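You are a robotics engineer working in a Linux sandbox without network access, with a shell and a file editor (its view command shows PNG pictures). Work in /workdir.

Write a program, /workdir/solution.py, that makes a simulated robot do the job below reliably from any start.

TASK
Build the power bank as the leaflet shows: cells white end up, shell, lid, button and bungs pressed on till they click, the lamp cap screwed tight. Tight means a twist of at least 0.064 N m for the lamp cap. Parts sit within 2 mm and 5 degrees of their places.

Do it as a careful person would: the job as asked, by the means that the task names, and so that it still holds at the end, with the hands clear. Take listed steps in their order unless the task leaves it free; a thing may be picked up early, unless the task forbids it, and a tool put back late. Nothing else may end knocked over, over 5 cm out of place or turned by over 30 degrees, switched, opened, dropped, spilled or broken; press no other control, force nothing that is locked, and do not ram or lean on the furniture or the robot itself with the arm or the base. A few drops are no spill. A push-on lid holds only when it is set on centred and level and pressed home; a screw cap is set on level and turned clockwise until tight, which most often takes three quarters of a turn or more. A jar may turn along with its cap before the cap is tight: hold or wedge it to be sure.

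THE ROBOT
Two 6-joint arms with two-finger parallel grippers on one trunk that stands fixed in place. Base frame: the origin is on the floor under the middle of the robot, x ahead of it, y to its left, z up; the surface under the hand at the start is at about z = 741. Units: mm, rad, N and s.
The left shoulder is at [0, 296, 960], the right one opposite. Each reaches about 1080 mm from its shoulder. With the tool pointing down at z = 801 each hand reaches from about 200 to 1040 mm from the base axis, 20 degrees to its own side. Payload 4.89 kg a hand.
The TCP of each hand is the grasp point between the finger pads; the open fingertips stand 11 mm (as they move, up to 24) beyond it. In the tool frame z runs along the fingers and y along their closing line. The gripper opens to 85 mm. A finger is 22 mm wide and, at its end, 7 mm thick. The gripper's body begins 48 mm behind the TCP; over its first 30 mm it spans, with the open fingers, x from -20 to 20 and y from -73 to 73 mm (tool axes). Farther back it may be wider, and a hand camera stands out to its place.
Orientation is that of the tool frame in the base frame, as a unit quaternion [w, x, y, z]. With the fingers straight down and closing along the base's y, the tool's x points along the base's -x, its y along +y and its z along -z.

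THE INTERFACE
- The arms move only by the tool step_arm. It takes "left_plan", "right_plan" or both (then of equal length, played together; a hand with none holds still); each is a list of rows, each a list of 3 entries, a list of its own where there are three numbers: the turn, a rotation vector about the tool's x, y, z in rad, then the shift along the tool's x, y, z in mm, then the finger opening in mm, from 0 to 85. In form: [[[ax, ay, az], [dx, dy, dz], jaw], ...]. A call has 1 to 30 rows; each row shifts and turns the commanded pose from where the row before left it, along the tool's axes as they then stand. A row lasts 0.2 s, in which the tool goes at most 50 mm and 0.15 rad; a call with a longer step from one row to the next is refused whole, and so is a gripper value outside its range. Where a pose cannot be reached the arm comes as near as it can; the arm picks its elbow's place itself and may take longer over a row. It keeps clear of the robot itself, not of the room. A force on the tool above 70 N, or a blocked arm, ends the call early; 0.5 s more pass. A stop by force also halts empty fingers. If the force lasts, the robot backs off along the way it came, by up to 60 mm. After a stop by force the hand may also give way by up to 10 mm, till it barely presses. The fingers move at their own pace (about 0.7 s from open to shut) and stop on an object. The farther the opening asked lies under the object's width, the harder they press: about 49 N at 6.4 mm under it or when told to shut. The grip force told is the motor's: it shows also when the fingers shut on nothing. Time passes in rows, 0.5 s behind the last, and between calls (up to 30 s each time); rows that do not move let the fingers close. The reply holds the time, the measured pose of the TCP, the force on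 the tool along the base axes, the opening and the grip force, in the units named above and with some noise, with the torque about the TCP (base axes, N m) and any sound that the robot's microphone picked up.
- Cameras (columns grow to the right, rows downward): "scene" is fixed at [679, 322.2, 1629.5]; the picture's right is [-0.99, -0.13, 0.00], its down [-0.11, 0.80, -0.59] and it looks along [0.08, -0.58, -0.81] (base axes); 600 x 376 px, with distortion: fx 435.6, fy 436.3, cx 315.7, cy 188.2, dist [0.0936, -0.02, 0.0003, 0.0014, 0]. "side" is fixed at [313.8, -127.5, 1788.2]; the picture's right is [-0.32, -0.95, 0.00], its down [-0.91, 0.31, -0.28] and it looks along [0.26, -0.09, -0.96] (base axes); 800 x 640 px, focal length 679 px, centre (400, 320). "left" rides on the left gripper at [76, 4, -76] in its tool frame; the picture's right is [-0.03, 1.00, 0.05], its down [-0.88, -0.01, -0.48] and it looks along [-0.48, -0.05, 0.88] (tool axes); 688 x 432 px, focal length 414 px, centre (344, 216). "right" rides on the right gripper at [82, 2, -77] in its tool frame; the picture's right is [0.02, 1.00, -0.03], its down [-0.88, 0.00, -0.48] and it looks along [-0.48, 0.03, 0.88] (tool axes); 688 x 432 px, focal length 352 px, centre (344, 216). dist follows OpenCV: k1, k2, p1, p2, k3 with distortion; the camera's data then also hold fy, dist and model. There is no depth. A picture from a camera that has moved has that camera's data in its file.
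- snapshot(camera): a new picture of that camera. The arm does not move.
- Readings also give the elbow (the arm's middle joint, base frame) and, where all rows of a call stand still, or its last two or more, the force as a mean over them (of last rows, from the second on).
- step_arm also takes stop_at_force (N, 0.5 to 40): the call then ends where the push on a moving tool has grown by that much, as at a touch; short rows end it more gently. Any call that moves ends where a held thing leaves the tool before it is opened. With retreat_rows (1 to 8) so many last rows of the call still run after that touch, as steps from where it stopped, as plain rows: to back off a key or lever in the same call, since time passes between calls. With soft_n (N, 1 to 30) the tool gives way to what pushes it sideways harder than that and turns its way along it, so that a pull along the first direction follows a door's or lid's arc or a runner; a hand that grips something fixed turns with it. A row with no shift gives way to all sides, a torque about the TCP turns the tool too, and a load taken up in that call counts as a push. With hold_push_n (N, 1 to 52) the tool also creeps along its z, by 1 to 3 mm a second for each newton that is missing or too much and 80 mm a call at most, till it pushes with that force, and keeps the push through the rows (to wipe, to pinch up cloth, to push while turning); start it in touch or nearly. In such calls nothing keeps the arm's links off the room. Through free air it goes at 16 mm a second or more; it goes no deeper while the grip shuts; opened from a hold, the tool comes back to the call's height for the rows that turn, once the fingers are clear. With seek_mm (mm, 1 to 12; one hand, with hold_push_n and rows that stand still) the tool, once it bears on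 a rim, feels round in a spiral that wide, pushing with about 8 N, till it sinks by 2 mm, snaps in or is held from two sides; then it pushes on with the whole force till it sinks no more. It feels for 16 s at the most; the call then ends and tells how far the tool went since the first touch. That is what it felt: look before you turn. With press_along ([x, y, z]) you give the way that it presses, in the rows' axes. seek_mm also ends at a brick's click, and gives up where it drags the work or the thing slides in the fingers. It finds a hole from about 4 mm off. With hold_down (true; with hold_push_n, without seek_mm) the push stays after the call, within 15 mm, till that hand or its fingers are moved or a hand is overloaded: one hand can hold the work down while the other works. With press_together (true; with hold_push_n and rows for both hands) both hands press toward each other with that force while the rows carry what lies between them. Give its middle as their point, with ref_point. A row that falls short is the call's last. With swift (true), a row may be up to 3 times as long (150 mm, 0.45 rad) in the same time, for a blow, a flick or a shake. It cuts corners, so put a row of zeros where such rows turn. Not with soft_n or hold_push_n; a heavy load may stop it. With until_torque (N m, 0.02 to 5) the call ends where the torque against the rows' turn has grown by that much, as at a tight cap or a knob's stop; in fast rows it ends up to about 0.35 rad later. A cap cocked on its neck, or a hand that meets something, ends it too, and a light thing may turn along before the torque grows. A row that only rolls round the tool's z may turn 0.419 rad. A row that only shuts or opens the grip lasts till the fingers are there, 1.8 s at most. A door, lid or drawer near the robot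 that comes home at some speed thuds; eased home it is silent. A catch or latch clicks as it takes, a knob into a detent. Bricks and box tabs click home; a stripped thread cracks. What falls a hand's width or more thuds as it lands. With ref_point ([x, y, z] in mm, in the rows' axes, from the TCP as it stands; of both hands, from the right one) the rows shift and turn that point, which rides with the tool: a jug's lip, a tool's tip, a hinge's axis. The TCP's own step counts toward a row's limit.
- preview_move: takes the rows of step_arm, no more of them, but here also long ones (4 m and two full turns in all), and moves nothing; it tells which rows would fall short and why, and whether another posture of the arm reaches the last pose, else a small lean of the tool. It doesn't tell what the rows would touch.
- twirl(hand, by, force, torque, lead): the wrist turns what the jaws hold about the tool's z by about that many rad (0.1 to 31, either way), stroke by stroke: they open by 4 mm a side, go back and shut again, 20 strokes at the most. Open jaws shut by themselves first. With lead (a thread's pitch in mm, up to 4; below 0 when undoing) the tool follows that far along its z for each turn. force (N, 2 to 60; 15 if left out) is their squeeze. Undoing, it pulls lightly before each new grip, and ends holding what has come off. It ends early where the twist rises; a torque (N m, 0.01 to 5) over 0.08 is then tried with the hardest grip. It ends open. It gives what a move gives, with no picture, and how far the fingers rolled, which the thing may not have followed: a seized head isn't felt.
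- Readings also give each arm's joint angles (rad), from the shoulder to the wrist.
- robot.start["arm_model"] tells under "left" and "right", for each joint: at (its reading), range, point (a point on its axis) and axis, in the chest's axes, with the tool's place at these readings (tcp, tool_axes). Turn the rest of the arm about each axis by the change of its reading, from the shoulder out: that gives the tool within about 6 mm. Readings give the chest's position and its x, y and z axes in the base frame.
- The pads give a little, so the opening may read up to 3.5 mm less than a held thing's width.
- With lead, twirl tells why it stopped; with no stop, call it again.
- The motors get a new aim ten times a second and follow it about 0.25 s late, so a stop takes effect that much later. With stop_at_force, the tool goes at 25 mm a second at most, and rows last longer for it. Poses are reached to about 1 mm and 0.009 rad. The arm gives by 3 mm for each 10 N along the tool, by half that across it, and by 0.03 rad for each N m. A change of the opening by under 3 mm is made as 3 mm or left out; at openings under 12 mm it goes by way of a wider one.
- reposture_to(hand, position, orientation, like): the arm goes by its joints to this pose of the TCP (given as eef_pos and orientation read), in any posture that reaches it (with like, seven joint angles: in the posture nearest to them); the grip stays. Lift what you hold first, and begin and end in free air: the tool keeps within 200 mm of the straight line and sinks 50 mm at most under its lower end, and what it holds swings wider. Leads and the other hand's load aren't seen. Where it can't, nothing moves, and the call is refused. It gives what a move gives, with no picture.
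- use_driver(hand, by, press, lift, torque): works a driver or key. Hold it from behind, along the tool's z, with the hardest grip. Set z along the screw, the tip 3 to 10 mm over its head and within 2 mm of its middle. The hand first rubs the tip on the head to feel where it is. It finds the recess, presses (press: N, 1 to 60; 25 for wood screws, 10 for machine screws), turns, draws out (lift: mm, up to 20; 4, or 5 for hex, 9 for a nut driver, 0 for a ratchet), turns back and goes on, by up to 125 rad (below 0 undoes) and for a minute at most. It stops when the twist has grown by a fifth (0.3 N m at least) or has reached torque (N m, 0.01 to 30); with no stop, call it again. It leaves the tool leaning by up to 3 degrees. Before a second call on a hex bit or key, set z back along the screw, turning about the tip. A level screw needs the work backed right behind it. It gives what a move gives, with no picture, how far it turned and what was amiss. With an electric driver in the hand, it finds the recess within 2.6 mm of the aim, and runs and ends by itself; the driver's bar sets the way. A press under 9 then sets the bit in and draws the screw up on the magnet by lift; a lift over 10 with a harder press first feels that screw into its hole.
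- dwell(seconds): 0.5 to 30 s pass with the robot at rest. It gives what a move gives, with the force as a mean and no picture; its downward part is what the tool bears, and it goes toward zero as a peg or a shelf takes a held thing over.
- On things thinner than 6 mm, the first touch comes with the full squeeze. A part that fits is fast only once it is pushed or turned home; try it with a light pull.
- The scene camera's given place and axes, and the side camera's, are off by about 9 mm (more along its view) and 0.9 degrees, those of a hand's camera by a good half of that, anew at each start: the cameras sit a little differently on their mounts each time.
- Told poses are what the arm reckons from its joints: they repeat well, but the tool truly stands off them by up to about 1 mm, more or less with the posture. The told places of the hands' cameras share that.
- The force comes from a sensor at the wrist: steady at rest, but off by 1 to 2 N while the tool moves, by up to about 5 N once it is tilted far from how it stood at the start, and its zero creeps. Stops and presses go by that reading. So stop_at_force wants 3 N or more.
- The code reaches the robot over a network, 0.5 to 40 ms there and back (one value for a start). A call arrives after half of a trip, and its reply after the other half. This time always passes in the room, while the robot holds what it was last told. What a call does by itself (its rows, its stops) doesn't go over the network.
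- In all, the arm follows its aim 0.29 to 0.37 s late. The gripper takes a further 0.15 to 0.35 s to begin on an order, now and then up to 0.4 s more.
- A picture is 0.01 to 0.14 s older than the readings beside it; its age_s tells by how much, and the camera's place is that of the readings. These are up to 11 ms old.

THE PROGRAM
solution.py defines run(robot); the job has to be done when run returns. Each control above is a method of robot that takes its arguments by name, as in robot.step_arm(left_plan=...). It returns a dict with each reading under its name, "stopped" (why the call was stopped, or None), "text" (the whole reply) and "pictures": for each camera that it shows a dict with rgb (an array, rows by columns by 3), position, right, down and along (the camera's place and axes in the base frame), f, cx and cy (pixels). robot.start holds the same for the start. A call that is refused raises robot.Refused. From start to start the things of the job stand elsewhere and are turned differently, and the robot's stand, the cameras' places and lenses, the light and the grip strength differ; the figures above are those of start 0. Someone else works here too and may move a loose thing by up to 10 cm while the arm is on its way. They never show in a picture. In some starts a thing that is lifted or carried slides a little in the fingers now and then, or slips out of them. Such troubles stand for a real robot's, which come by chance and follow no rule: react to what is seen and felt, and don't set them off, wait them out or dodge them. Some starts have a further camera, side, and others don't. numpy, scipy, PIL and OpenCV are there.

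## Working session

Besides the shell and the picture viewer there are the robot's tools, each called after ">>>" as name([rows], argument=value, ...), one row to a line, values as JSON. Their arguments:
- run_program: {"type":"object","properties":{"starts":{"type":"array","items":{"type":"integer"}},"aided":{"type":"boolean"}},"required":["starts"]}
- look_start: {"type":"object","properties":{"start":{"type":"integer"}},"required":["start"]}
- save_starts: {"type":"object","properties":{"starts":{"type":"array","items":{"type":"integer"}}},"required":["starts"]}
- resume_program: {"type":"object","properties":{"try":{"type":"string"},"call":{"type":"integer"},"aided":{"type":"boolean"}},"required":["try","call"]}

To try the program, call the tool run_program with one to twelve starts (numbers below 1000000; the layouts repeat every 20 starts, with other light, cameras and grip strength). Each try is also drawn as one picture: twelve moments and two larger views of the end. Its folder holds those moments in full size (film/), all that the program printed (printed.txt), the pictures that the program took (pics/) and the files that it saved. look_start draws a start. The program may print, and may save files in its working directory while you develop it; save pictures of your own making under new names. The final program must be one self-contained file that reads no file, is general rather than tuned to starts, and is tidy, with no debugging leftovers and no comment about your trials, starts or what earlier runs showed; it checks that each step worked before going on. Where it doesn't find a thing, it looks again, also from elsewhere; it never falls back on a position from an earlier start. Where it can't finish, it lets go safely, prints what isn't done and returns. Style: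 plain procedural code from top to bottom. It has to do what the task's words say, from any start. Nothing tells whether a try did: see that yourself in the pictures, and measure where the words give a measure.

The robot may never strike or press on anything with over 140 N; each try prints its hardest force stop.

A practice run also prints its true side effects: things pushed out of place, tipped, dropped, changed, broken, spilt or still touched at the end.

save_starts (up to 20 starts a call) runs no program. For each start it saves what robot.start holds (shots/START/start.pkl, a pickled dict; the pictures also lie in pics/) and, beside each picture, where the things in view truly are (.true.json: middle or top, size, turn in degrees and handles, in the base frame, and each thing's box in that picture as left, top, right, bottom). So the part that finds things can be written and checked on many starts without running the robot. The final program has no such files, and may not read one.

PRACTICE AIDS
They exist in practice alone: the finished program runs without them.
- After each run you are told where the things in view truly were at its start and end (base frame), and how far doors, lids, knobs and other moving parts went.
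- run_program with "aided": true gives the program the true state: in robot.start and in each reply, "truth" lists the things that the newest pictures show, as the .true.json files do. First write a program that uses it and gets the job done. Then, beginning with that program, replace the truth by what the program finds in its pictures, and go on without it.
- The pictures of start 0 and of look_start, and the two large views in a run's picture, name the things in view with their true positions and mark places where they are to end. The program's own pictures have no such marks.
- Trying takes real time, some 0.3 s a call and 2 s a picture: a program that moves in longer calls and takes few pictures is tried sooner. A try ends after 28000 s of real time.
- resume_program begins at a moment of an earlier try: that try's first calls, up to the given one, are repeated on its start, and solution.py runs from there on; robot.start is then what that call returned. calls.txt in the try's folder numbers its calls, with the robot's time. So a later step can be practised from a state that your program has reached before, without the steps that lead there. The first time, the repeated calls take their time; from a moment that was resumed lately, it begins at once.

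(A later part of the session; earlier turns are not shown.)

```bash
cd /workdir/dev; cat src/a_base.py src/b_parts.py src/c_arm.py
```

```text
"""Builds the power bank on the cell holder that sits in the jig.

Poses are 4 x 4 matrices in mm. The sizes of parts are nominal and grow with the
kit's scale, which is measured on the holder. A part's origin is the middle of
its foot. The bench frame lies on the table under the holder, x to the right and
y away from the robot.
"""
import re

import cv2
import numpy as np
from scipy.optimize import least_squares, minimize
from scipy.spatial.transform import Rotation

STATE = {}


class Trouble(Exception):
    """A step did not go as it should, and may be tried again."""


class Stuck(Exception):
    """The job cannot be finished."""


SETBACKS = (Trouble, ArithmeticError, LookupError, ValueError, cv2.error)       # a poor picture can upset the sums


# ---------------------------------------------------------------- geometry

def shift(x, y, z):
    pose = np.eye(4)
    pose[:3, 3] = x, y, z
    return pose


def spin(x, y, z):
    pose = np.eye(4)
    pose[:3, :3] = cv2.Rodrigues(np.array([x, y, z], float))[0]
    return pose


def invert(pose):
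    back = np.eye(4)
    back[:3, :3] = pose[:3, :3].T
    back[:3, 3] = -pose[:3, 3] @ pose[:3, :3]
    return back


def apply(pose, points):
    return np.asarray(points, float) @ pose[:3, :3].T + pose[:3, 3]


def rotation_vector(pose):
    return Rotation.from_matrix(pose[:3, :3]).as_rotvec()


def yaw_of(pose):
    return np.arctan2(pose[1, 0], pose[0, 0])


def tilt_of(pose):
    return np.arccos(np.clip(pose[2, 2], -1, 1))


def upright(point, yaw):
    return shift(*point) @ spin(0, 0, yaw)


def length(vector):
    return np.linalg.norm(vector, axis=-1)


def unit(vector):
    return vector / np.maximum(length(vector), 1e-9)[..., None]


def box(size_x, size_y, low, high, x=0.0, y=0.0):
    return np.array([[x + i * size_x, y + j * size_y, z]
                     for z in (low, high) for i, j in ((-.5, -.5), (.5, -.5), (.5, .5), (-.5, .5))])


def rectangle(size_x, size_y, z, x=0.0, y=0.0):
    return box(size_x, size_y, z, z, x, y)[:4]


def circle(radius, z, x=0.0, y=0.0):
    angles = np.arange(24) * np.pi / 12
    return np.stack([x + radius * np.cos(angles), y + radius * np.sin(angles), np.full(24, float(z))], 1)


def drum(radius, low, high, x=0.0, y=0.0):
    return np.vstack([circle(radius, low, x, y), circle(radius, high, x, y)])


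DOWN = spin(0, np.pi, 0)


# ---------------------------------------------------------------- the parts

def trace(points, colour, sign=1, **more):
    """A convex outline; sign tells whether its inside is higher (1) or lower (-1) in that channel.

    It shows from above (facing 1, as flat ones do unless told otherwise), from below (-1) or from all sides (0).
    """
    return {"points": points, "channel": colour, "sign": sign, "facing": int(np.ptp(points[:, 2]) == 0), **more}


def solid(size_x, size_y, low, high, x=0.0, y=0.0, radius=0.0):
    """An upright block with rounded corners."""
    return x, y, (low + high) / 2, size_x / 2, size_y / 2, (high - low) / 2, radius


def post(radius, low, high, x=0.0, y=0.0):
    return solid(2 * radius, 2 * radius, low, high, x, y, radius)


STEEP, FLAT = (0, -.2, .25), (.5, .75, -.45, 1.0)      # tilts of the tool; those above 0 lift the camera


def pinch(width, low, high, points=((0, 0),), yaws=(0,), tilts=STEEP + FLAT[:2], asides=(0,), cost=0, **more):
    """Places for the pads, which reach down to low on faces that end at high.

    spare: how much wider the fingers open; squeeze: how much narrower they shut;
    fetch: it serves only to bring the part nearer; frame: the part is turned by this first.
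    """
    return [{"width": width, "low": low, "high": high, "point": point, "yaw": yaw, "tilt": tilt, "aside": aside,
             "cost": cost + 8 * abs(tilt) + 0.1 * abs(aside), "spare": 12, "squeeze": 20, "fetch": False,
             "frame": np.eye(4), **more} for point in points for yaw in yaws for tilt in tilts for aside in asides]


CELL_GRID = [(x, y) for x in (-37.5, -12.5, 12.5, 37.5) for y in (-13, 13)]
CELLS_X = -17.25        # the middle of the cells on the holder, whose origin is level with its sockets' floors
HOLDER_TOP = 12.1
NECK_X = -42.2          # the lamp's neck on the lid
STANDING = np.eye(4)
ON_END, ON_SIDE = spin(0, np.pi / 2, 0), spin(-np.pi / 2, 0, 0)
BOTH_WAYS, ACROSS, ALL_ROUND = (0, np.pi), (np.pi / 2, -np.pi / 2), np.arange(24) * np.pi / 12
CARDS, SMALL = ("divider", "board"), ("button", "cap", "bung")
WARM = ("divider", "plate", "button", "bung")       # their colours may pass for each other
PORTS = [trace(rectangle(5, 12, 73, 0, y), "grey", -1, round=1) for y in (-12, 12)]
POCKETS = [trace(circle(10.4, 0, x, y), "grey", -1, facing=-1) for x, y in CELL_GRID]
HOLLOW = [trace(circle(13.9, 0), "grey", facing=-1), trace(circle(9.6, 0), "grey", -1, facing=-1)]
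SLANTS, LEANS = (-1.1, -.9, -.7, .7, .9, 1.1), (-1.3, -1.1, -.5, .5, 1.1, 1.3)

# count: how many the power bank takes; hull: the body as it shows; solids: the room it takes up;
# turns: the turns that leave it the same; colour: its paint; coat: the painted bodies, if not the hull;
# sought: the ways of lying in which the paint finds it at a glance; rests: how it may be laid on the table;
# leans: the slants from which it tips back onto its foot, or a card onto its face;
# loops: the outlines that show on it as it stands; held: those that show elsewhere, if they differ;
# ends: a channel, places high and low in it that tell its ends apart, and the way they face; holds: where to take it.
PARTS = {
    "holder": {
        "count": 1, "hull": box(135.6, 50, 0, HOLDER_TOP), "turns": (0,),
        "solids": [solid(135.6, 50, 0, HOLDER_TOP), solid(156, 74, -12, 4), solid(200, 22, -12, -2)],
        "loops": [trace(circle(6.05, 0, x + CELLS_X, y), "grey", well=(HOLDER_TOP, 8.6)) for x, y in CELL_GRID]},
    "shell": {
        "count": 1, "hull": box(141, 55, 0, 80), "turns": BOTH_WAYS,
        "colour": "teal", "sought": [STANDING, ON_SIDE], "rests": [STANDING, ON_SIDE],
        "solids": [solid(141, 2, 0, 80, 0, y) for y in (-26.5, 26.5)] + [solid(2, 55, 0, 80, x) for x in (-69.5, 69.5)],
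        "loops": [trace(box(141, 55, 0, 80), "teal")],
        "holds": pinch(55, 60, 80)
        + [way for rim, frame in ((80, STANDING), (0, DOWN)) for depth, cost in ((22, 0), (13, 4))
           for way in pinch(2, rim - depth, rim, [(69.5, 0)], ACROSS, SLANTS, (0, -5, 5), cost,
                            spare=16, fetch=True, frame=frame)]
        + [way for side in (-1, 1) for way in pinch(80, 5, 27.5, [(x, 40 * side) for x in (0, -40, 40)], BOTH_WAYS,
                                                    fetch=True, frame=spin(-side * np.pi / 2, 0, 0))]
        + pinch(55, 60, 80, [(-45, 0), (45, 0)], cost=3, fetch=True)},
    "lid": {
        "count": 1, "hull": box(141, 55.5, 6, 11.5), "turns": (0,),
        "colour": "black", "coat": [box(140, 54.5, 1, 11.5)], "rests": [STANDING, DOWN], "leans": LEANS,
        "solids": [solid(141, 55.5, 0, 11.5), post(8.5, 11, 17, NECK_X), post(2.5, 11, 17, 4.5)],
        "loops": [trace(box(141, 55.5, 6, 11.5), "grey", -1, round=4, facing=1),
                  trace(circle(8.45, 17, NECK_X), "grey"),
                  trace(np.r_[box(141, 55.5, 6, 11.5), rectangle(136, 50.5, 0)], "grey", -1, round=4, facing=-1)],
        "ends": ("grey", circle(5.5, 17, NECK_X), circle(19, 11.5, NECK_X), 1),
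        "holds": pinch(55, 6, 11.5, yaws=BOTH_WAYS)
        + pinch(55, 4, 11.5, [(-40, 0), (40, 0)], BOTH_WAYS, cost=3, fetch=True)},
    "spacer": {
        "count": 1, "hull": box(99.2, 49.3, 0, 10), "turns": BOTH_WAYS, "rests": [STANDING, DOWN], "leans": LEANS,
        "solids": [solid(99.2, 49.3, 0, 10), post(2, 10, 16, -25), post(2, 10, 16, 25)],
        "loops": POCKETS + [trace(circle(5.45, 10, x, y), "grey", -1) for x, y in CELL_GRID],
        "held": POCKETS + [trace(circle(5.45, 10, x, y), "grey", 0) for x, y in CELL_GRID]
        + [trace(box(99, 49, 0, 10), "grey", 0, round=4)],
        "ends": ("grey", circle(3, 0), circle(8, 0, 12.5, 13), -1),
        "holds": pinch(49, 2.5, 10) + pinch(49, 2.5, 10, [(-30, 0), (30, 0)], cost=3, fetch=True)},
    "plate": {
        "count": 1, "hull": np.vstack([box(91.3, 39.7, 0, 1.7), box(21.6, 13.7, 2, 9.9)]), "turns": BOTH_WAYS,
        "colour": "orange", "coat": [box(91.3, 39.7, 0, 1.7)], "sought": [STANDING],
        "rests": [STANDING, DOWN], "leans": LEANS,
        "solids": [solid(91.3, 39.7, 0, 1.7), solid(21.6, 13.7, 0, 10)],
        "loops": [trace(box(91.3, 39.7, 0, 1.7), "warm", round=4),
                  trace(box(21.6, 13.7, 2, 9.9), "lemon", round=2, facing=1)],
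        "ends": ("lemon", circle(4, 9.9), circle(4, 1.7, 36), 1),
        "holds": pinch(14, 3.8, 10) + pinch(21.8, 3.8, 10, yaws=ACROSS[:1], cost=2)
        + pinch(39.7, 0, 1.7, [(-34, 0), (0, 0), (34, 0)], tilts=(0,), cost=12, squeeze=4, fetch=True)},
    "cell": {
        "count": 8, "hull": drum(9, 0, 65), "turns": ALL_ROUND, "colour": "purple", "rests": [STANDING, ON_END],
        "solids": [post(9, 0, 65)],
        "loops": [trace(drum(9, 0.5, 64), "purple"), trace(circle(7.15, 64), "grey")],
        "ends": ("grey", circle(5.4, 64), circle(1.2, 64.5), 1),
        "holds": pinch(18, 46, 64, asides=(0, -5.5, 5.5), spare=9)
        + pinch(18, 26, 40, tilts=(0,), cost=5, spare=9, fetch=True)
        + pinch(65, -5, 5, [(0, 32.5)], BOTH_WAYS, asides=(0, -6, 6), cost=5, fetch=True, frame=ON_SIDE)},
    "divider": {
        "count": 1, "hull": box(1.8, 42, 0, 62), "turns": BOTH_WAYS,
        "colour": "red", "sought": [STANDING], "rests": [ON_END], "leans": (-.9, -.5, .5, .9),
        "solids": [solid(1.8, 42, 0, 62)],
        "loops": [trace(box(1.8, 42, 0, 62), "red")],
        "holds": pinch(42, 42, 62, asides=(0, -4, 4), squeeze=2.5)
        + pinch(42, 10, 30, tilts=(0,), cost=5, squeeze=2.5, fetch=True)
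        + pinch(62, -5, 5, [(0, 31)], tilts=(0,), cost=8, squeeze=2.5, fetch=True, frame=ON_SIDE)},
    "board": {
        "count": 1, "hull": box(7, 42, 0, 73), "turns": BOTH_WAYS,
        "colour": "green", "coat": [box(1.6, 41.6, 0, 66)], "rests": [ON_END], "leans": (-.9, -.5, .5, .9),
        "solids": [solid(7, 42, 0, 73)],
        "loops": PORTS, "held": PORTS + [trace(box(1.6, 41.6, 0, 60), "green", round=2)],
        "ends": ("green", box(0, 24, 1, 3), box(0, 24, 63, 65), 0),
        "holds": pinch(41.6, 46, 66) + pinch(41.6, 10, 30, tilts=(0,), cost=5, fetch=True)
        + pinch(73, -5, 5, [(0, 36.5)], tilts=(0,), cost=8, fetch=True, frame=ON_SIDE)},
    "cap": {
        "count": 1, "hull": drum(14, 0, 11), "turns": ALL_ROUND, "rests": [STANDING, ON_END], "leans": (.4, .7),
        "solids": [post(14, 0, 15)],
        "loops": HOLLOW + [trace(circle(13.9, 11), "grey")],
        "held": HOLLOW + [trace(drum(13.9, 0, 11), "grey", 0), trace(circle(13.9, 11), "grey", 0)],
        "ends": ("grey", circle(11.5, 0), circle(6, 0), -1),
        "holds": pinch(27.7, 3.5, 11, tilts=(0,)) + pinch(27.7, 2.5, 11, tilts=STEEP + FLAT, fetch=True)},
    "button": {
        "count": 1, "hull": drum(7.15, 0, 9.6), "turns": ALL_ROUND,
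        "colour": "orange", "sought": [STANDING], "rests": [STANDING, ON_END], "leans": (.3, .55),
        "solids": [post(7.15, 0, 9.6)],
        "loops": [trace(drum(7.15, 0, 9.6), "warm")],
        "ends": ("grey", circle(5.4, 0), circle(1, 0), -1),
        "holds": pinch(14.8, 3, 9.6, tilts=STEEP)
        + pinch(14.8, 2, 7.6, tilts=STEEP + FLAT, asides=(0, -5, 5), fetch=True)},
    "bung": {
        "count": 2, "hull": box(12, 18, 4.8, 12.8), "turns": BOTH_WAYS,
        "colour": "yellow", "coat": [box(11.6, 17.4, 4.8, 12.8), box(5.5, 12, 0, 4.8)],
        "sought": [STANDING], "rests": [STANDING, ON_END, ON_SIDE],
        "solids": [solid(11.6, 17.4, 0, 12.8, radius=1.5)],
        "loops": [trace(box(11.6, 17.4, 5.1, 12.6), "warm", round=2)],
        "holds": pinch(11.4, 6.5, 12.8, yaws=ACROSS[:1], tilts=STEEP, asides=(0, -3, 3))
        + [way for width, yaw, cost in ((11.4, np.pi / 2, 0), (17.4, 0, 0), (19.8, .58, 5), (19.8, -.58, 5))
           for way in pinch(width, 4, 12.8, yaws=(yaw,), tilts=STEEP + FLAT, cost=cost, fetch=True)]},
}


def stage(kind, place, entry, seated, push, finish=None):
    """A part's place on the holder; how far above it the part can first touch, and lies when it has gone in;
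    the force that guides it in; how it is made fast."""
    return {"kind": kind, "place": place, "entry": entry, "seated": seated, "push": push, "finish": finish}


GOES = 16               # how often a step is tried
PROBES = ((0, 0), (0, 0), (0, 1), (0, -1), (1, 0), (-1, 0), (0, 0), (1, 1), (-1, -1), (1, -1), (-1, 1),
          (2.2, 0), (-2.2, 0), (0, 2.2), (0, -2.2))
PUSHES = (14, 22, 28, 34, 40, 46, 52)       # N; the last two are more than a grip holds
TWIST = 0.16            # N m; well over what the cap needs, as the wrist's reading is noisy
THREAD = 3.2            # how far the cap sinks as it is screwed on
PITCH = 1.0
STEPS = [stage("cell", (x + CELLS_X, y, 0), HOLDER_TOP, 4, 10) for x, y in CELL_GRID] + [
    stage("divider", (38, 0, 0), HOLDER_TOP, 4, 5),
    stage("board", (56, 0, 0), HOLDER_TOP, 4, 8),
    stage("spacer", (CELLS_X, 0, 57), 8, 2.5, 8),
    stage("plate", (CELLS_X, 0, 67), 6, 2.5, 6),
    stage("shell", (0, 0, 0), 74, 4, 10, "click"),
    stage("lid", (0.2, 0, 74), 6, 3.5, 8, "click"),
    stage("button", (4.7, 0, 86), 4.5, 2.8, 4, "click"),
    stage("cap", (NECK_X + 0.3, 0, 89.5), 1.5, 1, 3, "screw"),
    stage("bung", (56, -12, 81.7), 5, 7, 4, "click"),
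    stage("bung", (56, 12, 81.7), 5, 7, 4, "click")]


# ---------------------------------------------------------------- the arms and the room

OTHER = {"left": "right", "right": "left"}
WALL_X = 440            # the side wall in the bench frame
WALL_Y = 400            # the back wall
FRONT_Y = -380          # the table's front edge
NEXT_X = -420           # where the things of the job next to this one begin
EASEL = shift(0, 175, 0) @ spin(1.12, 0, 0)     # a plane just before the leaflets of both jobs
PADS = np.array([[0, -15, 20], [0, 15, 20], [0, 0, -20]])       # points by which two poses of the hand are compared
TRUNK_X = 150           # the front of the robot's trunk in the base frame
ROLL_LIMIT = 2.97
SPLAY = 0.074           # how far the arm gives outward for each newton that it pushes down
GIVE = 0.25             # how far it is moved for each newton that pushes it sideways
TRANSIT = 135           # height over the table at which the empty hand travels
CARRY = 42              # least height of a load, which is carried low in case it should fall
DETOURS = [(x, y, z) for z in (270, 190) for y in (-150, -50, 50) for x in (0, -150, 100, -300)]
LOOK_BACK = 60          # how far behind its place the hand stops for a close look


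def read_arm(start, hand):
    """The arm's link lengths and its camera's mount, from the robot's own data."""
    model = start["arm_model"][hand]
    chest = told_pose(start, hand)[:3, 3] - model["tcp"]
    points = np.array(model["point"]) + chest
    across, link = np.array(model["axis"][1]), np.array(model["axis"][5])
    tool = shift(*(np.array(model["tcp"]) + chest))
    tool[:3, :3] = np.array(model["tool_axes"]).T

    def span(i, j):
        return length(np.cross(points[j] - points[i], across))

    return {"base": points[0], "upper": span(1, 3), "fore": span(3, 4),
            "offset": (points[5] - points[0]) @ across, "link": abs((points[6] - points[5]) @ link),
            "hand": (tool[:3, 3] - points[5]) @ tool[:3, 2], "aim": tool, "sent": tool, "trim": np.eye(4), "jaw": 85.0,
            "mount": invert(tool) @ camera_pose(start["pictures"][hand]), "error": np.eye(4),
            "load": None, "trail": [], "shy": 0}


def told_pose(reply, hand):
    w, x, y, z = reply[hand + "_orientation"]
    pose = shift(*reply[hand + "_eef_pos"])
    pose[:3, :3] = Rotation.from_quat([x, y, z, w]).as_matrix()
    return pose


def wrist_axes(hand, point, along):
    """The wrist's centre, the direction across the arm's plane and the direction of the wrist link."""
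    arm = STATE[hand]
    wrist = point - arm["hand"] * along
    out = wrist - arm["base"]
    heading = np.arctan2(out[1], out[0]) - np.arcsin(np.clip(arm["offset"] / length(out[:2]), -1, 1))
    across = np.array([-np.sin(heading), np.cos(heading), 0])
    return wrist, across, unit(np.cross(along, across))


def roll_of(hand, pose):
    link = wrist_axes(hand, pose[:3, 3], pose[:3, 2])[2]
    return np.arctan2(link @ pose[:3, 1], -link @ pose[:3, 0])


def rolled_pose(hand, point, along, roll):
    link = wrist_axes(hand, point, along)[2]
    x = -np.cos(roll) * link - np.sin(roll) * np.cross(along, link)
    pose = shift(*point)
    pose[:3, :3] = np.stack([x, np.cross(along, x), along], 1)
    return pose


def arm_balls(hand, pose):
    """Balls (x, y, z, radius) that wrap the arm, and the reach in mm that it has to spare."""
    arm = STATE[hand]
    wrist, across, link = wrist_axes(hand, pose[:3, 3], pose[:3, 2])
    inward = across * np.sign(arm["offset"])
    end = wrist - arm["link"] * link - arm["offset"] * across
    reach = length(end - arm["base"])
    way = (end - arm["base"]) / reach
    part = min((reach ** 2 + arm["upper"] ** 2 - arm["fore"] ** 2) / (2 * reach), arm["upper"])
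    elbow = arm["base"] + part * way + np.sqrt(max(arm["upper"] ** 2 - part ** 2, 0)) * np.cross(way, across)
    balls = [[*(elbow + t * (end - elbow)), 48] for t in (.2, .4, .6, .8)]
    balls += [[*(elbow + t * inward), 62] for t in (7, 140)]
    balls += [[*(end + t * inward), 48] for t in (-8, 65, 134)]
    balls += [[*(wrist + t * pose[:3, 2]), 48] for t in (-15, 45, 100)]
    return np.array(balls), min(arm["upper"] + arm["fore"] - reach, reach - 200)


def tip_depth(jaw):
    """How far the fingertips stand beyond the TCP at this opening."""
    return np.sqrt(57.15 ** 2 - (jaw / 2 - 5.4) ** 2) - 32.5


def hand_balls(jaw):
    """Balls in the tool frame that wrap the fingers, the gripper's body and the camera."""
    tip, half = tip_depth(jaw), jaw / 2
    balls = [[0, 0, -88, 40], [0, 0, -120, 42], [92, 0, -95, 34], [55, 0, -110, 16]]
    for side in (-1, 1):
        balls += [[x, side * (half + 3.5), tip - z, 3.5] for x in (-7.5, 0, 7.5) for z in (3.5, 14, 25)]
        balls += [[0, side * (half + 7), tip - 22, 8], [0, side * (half + 12), tip - 42, 13],
                  [0, side * (half / 2 + 31), -62, 21], [0, side * (half / 2 + 4), tip - 58, 19]]
    return np.array(balls, float)


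def moved_balls(pose, balls):
    return np.column_stack([apply(pose, balls[:, :3]), balls[:, 3]])


def note_parked(hand):
    """Notes the room that an arm takes up while the other one works."""
    pose = STATE[hand]["aim"]
    STATE[hand]["parked"] = np.vstack([arm_balls(hand, pose)[0], moved_balls(pose, hand_balls(85.0))])


def box_gap(balls, pose, low, high):
    """The least distance from the balls to a box given by its corners in its own frame."""
    local = apply(invert(pose), balls[:, :3])
    outside = np.maximum(np.array(low) - local, local - np.array(high))
    return (length(np.maximum(outside, 0)) + np.minimum(outside.max(1), 0) - balls[:, 3]).min()


def room_gap(hand, pose, jaw, load=None):
    """The clearance in mm of arm, hand and load from the room and the robot; below 0 if out of reach."""
    links, spare = arm_balls(hand, pose)
    if spare < 6 or abs(roll_of(hand, pose)) > ROLL_LIMIT or pose[2, 2] > -0.39:
        return -100.0
    gripper = moved_balls(pose, hand_balls(jaw))
    parked = STATE[OTHER[hand]]["parked"]
    balls = np.vstack([links, gripper] + ([] if load is None else [moved_balls(pose, load)]))
    gaps = [(length(a[:, None, :3] - b[:, :3]) - a[:, 3:] - b[:, 3]).min() - margin
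            for a, b, margin in ((balls, parked, 25), (gripper, links[:9], 10))]
    height = (links[:, 2] - links[:, 3]).min() - STATE["table"]
    gaps += [height - 40, (balls[6:, 0] - balls[6:, 3]).min() - TRUNK_X]
    if height < TRANSIT:
        gaps.append(things_gap(links, STATE["things"]) - 5)
    if "bench" in STATE:
        local = moved_balls(invert(STATE["bench"]), balls)
        gaps += [(WALL_X - local[:, 0] - local[:, 3]).min(), (WALL_Y - local[:, 1] - local[:, 3]).min(),
                 box_gap(balls, *STATE["leaflet"]), box_gap(balls, *STATE["next leaflet"])]
    return min(gaps)
```

```bash
cd /workdir/dev; cat src/h_grasp.py src/i_carry.py
```

```text
# ---------------------------------------------------------------- choosing a grip

def grip_of(hold):
    """The tool's pose in the part's frame."""
    scale = STATE["scale"]
    tool = DOWN @ spin(0, hold["tilt"], 0)
    pad = apply(tool, [[x, 0, tip_depth(hold["width"] * scale) - z] for x in range(-11, 12) for z in range(30)])
    lift = hold["low"] * scale - pad[:, 2].min()
    middle = pad[pad[:, 2] + lift <= hold["high"] * scale, 0].mean()
    place = upright([*np.multiply(hold["point"], scale), lift], hold["yaw"])
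    return invert(hold["frame"]) @ place @ shift(hold["aside"] - middle, 0, 0) @ tool


def jaw_for(hold):
    return min(85.0, hold["width"] * STATE["scale"] + hold["spare"])


def hand_gap(tool, jaw, things):
    """The room in mm that the hand has to spare from the table and these things."""
    balls = moved_balls(tool, hand_balls(jaw))
    large = balls[:, 3] > 10
    balls[:, 3] += 3 * large
    return min((balls[:, 2] - balls[:, 3] - 12 * large).min() - STATE["table"] + 2.5, things_gap(balls, things))


def backed(tool, distance):
    return tool @ shift(0, 0, -distance)


def pads_apart(tool, other):
    return length(apply(tool, PADS) - apply(other, PADS)).mean()


def holds_of(kind, pose, askew=False):
    """The holds on a part. If it lies askew, the same faces may also be taken from whichever side is up."""
    holds = PARTS[kind]["holds"]
    for plain in [way for way in holds if askew and way["tilt"] == way["aside"] == 0]:
        centre = invert(plain["frame"]) @ upright([*plain["point"], (plain["low"] + plain["high"]) / 2], plain["yaw"])
        up = (pose @ centre)[2]
        frame = invert(centre @ spin(0, np.arctan2(up[0], up[2]), 0))
        (x, y, z), frame[:3, 3] = -frame[:3, 3], 0
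        heights = apply(frame, PARTS[kind]["hull"])[:, 2]
        low = max(z - 7, heights.min() + min(1.5, np.ptp(heights) - 2.5))
        steep = STEEP if np.ptp(heights) > 2.5 else (.3, -.3)       # only a pad's corner holds a flat card
        tilts = FLAT + (-.57, -.75) + steep
        holds = holds + pinch(plain["width"], low, z + 1, [(x, y)], BOTH_WAYS, tilts, (0, -3, 3), plain["cost"],
                              frame=frame, spare=9, squeeze=plain["squeeze"], fetch=plain["fetch"])
    return [{**way, "grip": grip_of(way)} for way in holds]


def access(hand, kind, pose, hold, others):
    """The best way to have this hold on a part at this pose, as (cost, tool pose), or (infinity, None)."""
    jaw, grip = jaw_for(hold), hold["grip"]
    best = np.inf, None
    for turn in PARTS[kind]["turns"]:
        tool = pose @ spin(0, 0, turn) @ grip
        if tool[2, 2] > -0.4 or abs(tool[2, 1]) > 0.7:
            continue
        cost = 0.3 * abs(roll_of(hand, tool)) + 10 * abs(tool[2, 1])
        cost += sum(15 / (1 + (pads_apart(snag, tool) / 12) ** 2) for snag in STATE["snags"])
        if cost >= best[0]:
            continue
        room = min(room_gap(hand, place, jaw) for place in (tool, raised(backed(tool, LOOK_BACK), jaw)))
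        if room > 5:
            gap = min(hand_gap(tool, hold["width"] * STATE["scale"], others),
                      *[hand_gap(backed(tool, back), jaw, others) for back in (0, 12, 25, 45)])
            sweep = np.vstack([moved_balls(backed(tool, back), hand_balls(jaw)) for back in range(0, 16, 3)])
            own = things_gap(sweep, [{"kind": kind, "pose": pose}])
            cost += 0.2 * max(0, 20 - room) + 2 * max(0, 3 - gap, 2 - own) + 0.1 * max(0, 10 - gap)
            if min(gap, own) > 0.3 and cost < best[0]:
                best = cost, tool
    return best


def plan(thing, goals, fetching=False, pose=None, among=None):
    """The best hand and hold to take a thing from where it is, or from a given pose, to one of the goals, or None."""
    kind, others = thing["kind"], [other for other in among or STATE["things"] if other is not thing]
    pose = thing["pose"] if pose is None else pose
    best = {"cost": np.inf}
    for hold in sorted(holds_of(kind, pose, thing["askew"]), key=lambda hold: hold["cost"]):
        for hand, extra in (("right", 0), ("left", 3 if fetching or kind in CARDS else np.inf)):
            cost = hold["cost"] + extra + STATE[hand]["shy"]
            if cost < best["cost"] and "reckoning" in STATE[hand] and (fetching or not hold["fetch"]):
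                taking, take = access(hand, kind, pose, hold, others)
                for goal, far in goals:
                    if cost + taking + far < best["cost"]:
                        putting, put = access(hand, kind, goal, hold, others)
                        if cost + taking + far + putting < best["cost"]:
                            best = {"cost": cost + taking + far + putting, "hand": hand, "hold": hold, "take": take,
                                    "goal": put @ invert(hold["grip"])}
    return best if "hand" in best else None


# ---------------------------------------------------------------- picking up and setting down

def close_looks(hand, hover):
    """Two pictures of what lies before the hand at this pose: one from the side, then one from there."""
    high = backed(hover, (raised(hover, 85) - hover)[2, 3] / -hover[2, 2])
    views = []
    for roll in sorted((1.3, -1.3, 0.7, -0.7), key=lambda roll: (-abs(roll), abs(roll_of(hand, hover) + roll))):
        side = raised(high @ spin(0, 0, roll), 85)
        if not views and room_gap(hand, side, 85) > 8:
            travel(hand, side, 85)
            views.append(snap(hand))
    travel(hand, hover, 85)
    return views + [snap(hand)]


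def take_aim(thing, way):
    """Has a close look at a thing. Returns the tool's pose for the planned hold on it."""
    kind, hand = thing["kind"], way["hand"]
    take_turn(hand)
    views = close_looks(hand, backed(way["take"], LOOK_BACK))
    pose, _ = refined(kind, views, thing["pose"], (10, 5, 3, 2), thing["askew"])
    share = refined(kind, views[-1:], pose, (2,), thing["askew"])[1]
    note(kind, hand, way["hold"]["tilt"], way["hold"]["aside"], "cost", way["cost"], "share", share, six(invert(thing["pose"]) @ pose), "z", pose[2, 3] - STATE["table"])
    if share < (0.2 if thing["askew"] else 0.55 if kind in SMALL and thing["share"] < 1 else 0.35):
        forget(thing)
        lose(kind, thing["pose"], "is not where it was seen")
    pose = squared(kind, pose) if thing["askew"] else pose
    take = pose @ invert(thing["pose"]) @ way["take"]
    thing["pose"] = pose
    take_stock(views)
    if pads_apart(take, way["take"]) > 6:
        raise Trouble(f"the {kind} lies otherwise than it seemed")
    return take


def pick_up(thing, way):
    """Takes a thing in the planned way and lifts it."""
    kind, hand, hold = thing["kind"], way["hand"], way["hold"]
    take = take_aim(thing, way)
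    width = hold["width"] * STATE["scale"]
    set_jaw(hand, jaw_for(hold))
    thin = hand_gap(take, width, []) < 3
    if settle(hand, backed(take, 30)) or glide(hand, shift(0, 0, 3 * thin) @ take, 4, stop_at_force=6):
        mishap = "could not be reached, as the fingers met something"
    elif not thing["askew"] and noted("last look", refined(kind, [snap(hand)], thing["pose"], (3, 2), kind in CARDS)[1]) < 0.18:
        mishap = "is no longer between the fingers"
    else:
        if thin and glide(hand, shift(0, 0, -8) @ take, 0.8, stop_at_force=4):
            glide(hand, shift(0, 0, -6) @ STATE[hand]["aim"], 2)
        set_jaw(hand, width - hold["squeeze"])
        note("grip", opening(hand) - width, STATE["reply"][hand + "_force"])
        mishap = None if grips(hand, hold) and -3.5 < opening(hand) - width < 2.5 else "was not gripped as it should be"
    if mishap:
        STATE["snags"].append(take)
        set_jaw(hand, jaw_for(hold))
        glide(hand, backed(take, LOOK_BACK), 9)
        forget(thing)
        lose(kind, thing["pose"], mishap)
    if thin:
        take[2, 3] = told(hand)[2, 3]
    miss = invert(told(hand)) @ take
    grip = shift(miss[0, 3], 0, miss[2, 3]) @ spin(0, rotation_vector(miss)[1], 0) @ invert(hold["grip"])
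    STATE[hand]["load"] = {
        "kind": kind, "hold": hold, "grip": grip, "taken": grip, "down": down_in_hand(hand), "askew": thing["askew"],
        "origin": take @ invert(hold["grip"]), "balls": np.insert(hull_of(kind), 3, 2.0, axis=1)}
    forget(thing)
    glide(hand, shift(0, 0, 25) @ take, 5)


def down_in_hand(hand):
    """The angle from the fingers' direction to straight down."""
    return np.arctan2(*-STATE[hand]["aim"][2, [0, 2]])


def look_in_hand(hand, bumped):
    """Measures how far the load has slid between the pads and, if it may have been bumped, how far it has turned."""
    load = STATE[hand]["load"]
    kind, grip, card = load["kind"], load["grip"], load["kind"] in CARDS
    view, loops = {**snap(hand), "told": STATE[hand]["mount"]}, held_loops(kind)
    pivot = shift(*apply(grip, 2 * middle_of(kind, STANDING))) if card else shift(0, 0, tip_depth(opening(hand)) - 8)
    downs = np.linspace(load["down"], down_in_hand(hand), 1 + int(15 * abs(load["down"] - down_in_hand(hand))))
    swings = np.arange(-0.1, 0.101, 0.01) if card else [0]
    swung = [pivot @ spin(0, swing, 0) @ invert(pivot) @ grip for swing in swings]
    axes, aside = pivot @ spin(0, downs.mean(), 0), 2.0 * (len(downs) > 1)
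    slid, best = grip, 0.0
    for ways, doubt in ((np.arange(-2, 2.1, 0.5), 0), (np.arange(-14 * bumped, 20, 0.5), 0.08)):
        start = ranked([view], loops, [shift(*apply(spin(0, down, 0), [0, 0, way])) @ pose
                                       for way in ways for down in downs for pose in swung])[0]
        pose, share, _, _ = fit([view], loops, start, axes, [aside, 0.3, 3, 0.003, 0.05 * card, 0.003], (4, 2, 2))
        if share - doubt > best:
            slid, best = pose, share
    turned, share, _, _ = fit([view], loops, slid, axes, [3, 0, 3, 0, 0.1, 0], (12, 6, 3, 2))
    if bumped and share > max(best + 0.25, 0.55) and kind not in SMALL:
        slid = turned
    risen = max(0, -(invert(axes) @ slid @ invert(load["taken"]) @ axes)[2, 3])
    slid = shift(*risen * axes[:3, 2]) @ slid       # nothing slides upward
    sights = unit(hull_of(kind, grip) - eye(view)[:3, 3])
    if card or length(np.cross(sights, hull_of(kind, slid) - hull_of(kind, grip))).max() > 1.7:
        load["grip"] = slid
    note("in hand", best, share, six(invert(axes) @ slid @ invert(grip) @ axes)[[0, 1, 2, 4]], "" if load["grip"] is grip or card else "SLID")


def holding_at(hand, pose):
    """The tool's pose that brings the load to this pose."""
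    return pose @ invert(STATE[hand]["load"]["grip"])


def height_over(hand, goal):
    return (told_load(hand) - goal)[2, 3] / STATE["scale"]


def press(hand, forces):
    """Pushes straight down, harder and harder till a sound is heard, and eases off.

    The hand gives way sideways, since a slanting push would pry the case off the holder.
    """
    zero, heard, pushing = np.array(STATE["reply"][hand + "_force"]), len(STATE["sounds"]), 0
    for force in forces + (3,):
        if len(STATE["sounds"]) == heard or force < pushing:
            aim = STATE[hand]["aim"]
            inward = unit((STATE[hand]["base"] - aim[:3, 3]) * [1, 1, 0])
            aside = SPLAY * (force - pushing) * inward + GIVE * (STATE["reply"][hand + "_force"] - zero) * [1, 1, 0]
            follow(hand, [shift(*aside * min(row / 3, 1)) @ aim for row in range(1, 7)],
                   hold_push_n=force, press_along=(-aim[2, :3]).tolist())
            pushing = force
            note("press", force, STATE["reply"][hand + "_force"], (told(hand) - aim)[:3, 3], STATE["sounds"])


def lower(hand, goal, step):
    """Lowers the load to a goal, feeling round for it if it stands up on something. Tells whether it went in."""
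    entry = step["entry"] * STATE["scale"] + 3
    STATE["sounds"] = []
    for tried, (x, y) in enumerate(PROBES):
        if tried:
            glide(hand, shift(0, 0, max(8, goal[2, 3] + entry + 3 - told_load(hand)[2, 3])) @ STATE[hand]["aim"], 5)
        if x == y == 0:
            travel(hand, raised(holding_at(hand, goal), STATE[hand]["jaw"], load_balls(hand)))
            look_in_hand(hand, tried > 0)
        put = holding_at(hand, goal)
        across = unit(put[:3, 1] * [1, 1, 0])
        put = shift(*x * np.cross(across, [0, 0, -1]) + y * across) @ put
        settle(hand, shift(0, 0, entry) @ put)
        glide(hand, shift(0, 0, -8) @ put, 1.2, stop_at_force=step["push"])
        note("down", x, y, height_over(hand, goal), STATE["reply"].get("heard"))
        if STATE["sounds"] or height_over(hand, goal) < step["seated"]:
            return True
    return False


def let_go(hand):
    """Opens the fingers and draws them off the load."""
    load, STATE[hand]["load"] = STATE[hand]["load"], None
    set_jaw(hand, jaw_for(load["hold"]))
    glide(hand, backed(STATE[hand]["aim"], 45), 9)


def set_down(hand, goal):
    """Leaves the load at a place. A part that lay askew may settle otherwise, and is looked at anew."""
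    kind, askew = STATE[hand]["load"]["kind"], STATE[hand]["load"]["askew"]
    down = lower(hand, goal, stage(kind, None, 20, 5, 4))
    let_go(hand)
    if down and not askew:
        add_loose(kind, goal, fetched=True)
    else:
        STATE["astray"][kind] = goal


def releases(kind, place):
    """The poses from which a part settles into this place when it is let go, each with a cost."""
    poses = [(shift(0, 0, lift) @ place, lift) for lift in ((0, 4, 8) if kind in SMALL else (0,))]
    x, y, _ = hull_of(kind).max(0)
    for lean in PARTS[kind].get("leans", ()) if kind in CARDS or tilt_of(place) < 0.1 else ():
        corner, turn = ((0, y, 0), spin(0, 0, -lean)) if kind in CARDS else ((x, 0, 0), spin(0, lean, 0))
        edge = shift(*np.sign(lean) * np.array(corner))
        poses.append((place @ edge @ turn @ invert(edge), 10 * abs(lean)))
    return poses


def free_places(thing):
    """Poses for a thing where a fresh picture shows bare table before the holder, each with a cost."""
    kind, bench = thing["kind"], STATE["bench"]
    take_turn("right")
    view = look_at("right", apply(bench, [-60, -210, 0]), yaw_of(bench) + np.pi / 2, 0.25, 440)
    if view is None:
        return []
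    image = np.log(cv2.GaussianBlur(view["rgb"], (0, 0), 1.2) + 25)
    bare = np.float32(cv2.morphologyEx(image, cv2.MORPH_GRADIENT, np.ones((3, 3))).max(2) < 0.06)
    paint(view, padded(thing, 6), bare, 1)
    for other in STATE["things"]:
        if other is not thing:
            paint(view, padded(other, 0), bare, 0)
    x, y = np.meshgrid(np.arange(-460, 360, 2), np.arange(FRONT_Y, 0, 2))
    ground = apply(bench, np.stack([x, y, 0 * x], -1))
    clutter = 1 - sample(bare * view["free"], project(view, ground))
    rests = PARTS[kind]["rests"][:None if thing["askew"] or tilt_of(thing["pose"]) > 0.5 else 1]
    places = []
    for rest in rests:
        for yaw in (0,) if PARTS[kind]["turns"] is ALL_ROUND and not thing["askew"] else ALL_ROUND[::2]:
            outline = apply(spin(0, 0, yaw), rectangle(*np.ptp(hull_of(kind, rest), axis=0)[:2] + 48, 0))
            foot = cv2.fillConvexPoly(np.zeros((131, 131), np.float32), np.int32(outline[:, :2] / 2 + 65.5), 1)
            costs = 200 * cv2.filter2D(clutter, -1, foot / foot.sum()) + np.hypot(x + 80, y + 200) / 200
            costs[(y + outline[:, 1].min() < FRONT_Y + 30) | (abs(x + 50) > 270)] = np.inf
            for _ in range(4):
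                best = np.unravel_index(costs.argmin(), costs.shape)
                if costs[best] < 15:
                    places.append((resting(kind, rest, ground[best], yaw_of(bench) + yaw), costs[best]))
                costs[np.hypot(x - x[best], y - y[best]) < 70] = np.inf
    note("free", len(places), np.sort([cost for _, cost in places])[:12:3])
    return sorted(places, key=lambda place: place[1])


def fetch(thing):
    """Stands a thing on a free place, or else lays it so that this can be done next. Tells whether a hand got at it."""
    places = free_places(thing)
    goals = [[(pose, cost + more) for pose, more in releases(thing["kind"], place)[:None if thing["askew"] else 1]]
             for place, cost in places]
    standing = [goal for group in goals if tilt_of(group[0][0]) < 0.1 for goal in group]
    lying = [group for group in goals if tilt_of(group[0][0]) >= 0.1]
    way = plan(thing, standing, True)
    for group in lying:
        if way is None or way["cost"] > 40:
            halfway = plan(thing, group, True)
            if halfway and halfway["cost"] < 25 and plan(thing, standing, True, group[0][0]):
                way = halfway
    way = way or plan(thing, sum(lying, []), True)
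    if way is None and thing["askew"]:
        as_it_lies = spin(*rotation_vector(thing["pose"]))
        way = plan(thing, [(resting(thing["kind"], as_it_lies, middle_of(thing["kind"], place), yaw), cost)
                           for place, cost in places[:2] for yaw in ALL_ROUND[::2]], True)
    if way:
        pick_up(thing, way)
        set_down(way["hand"], way["goal"])
    return way is not None
```

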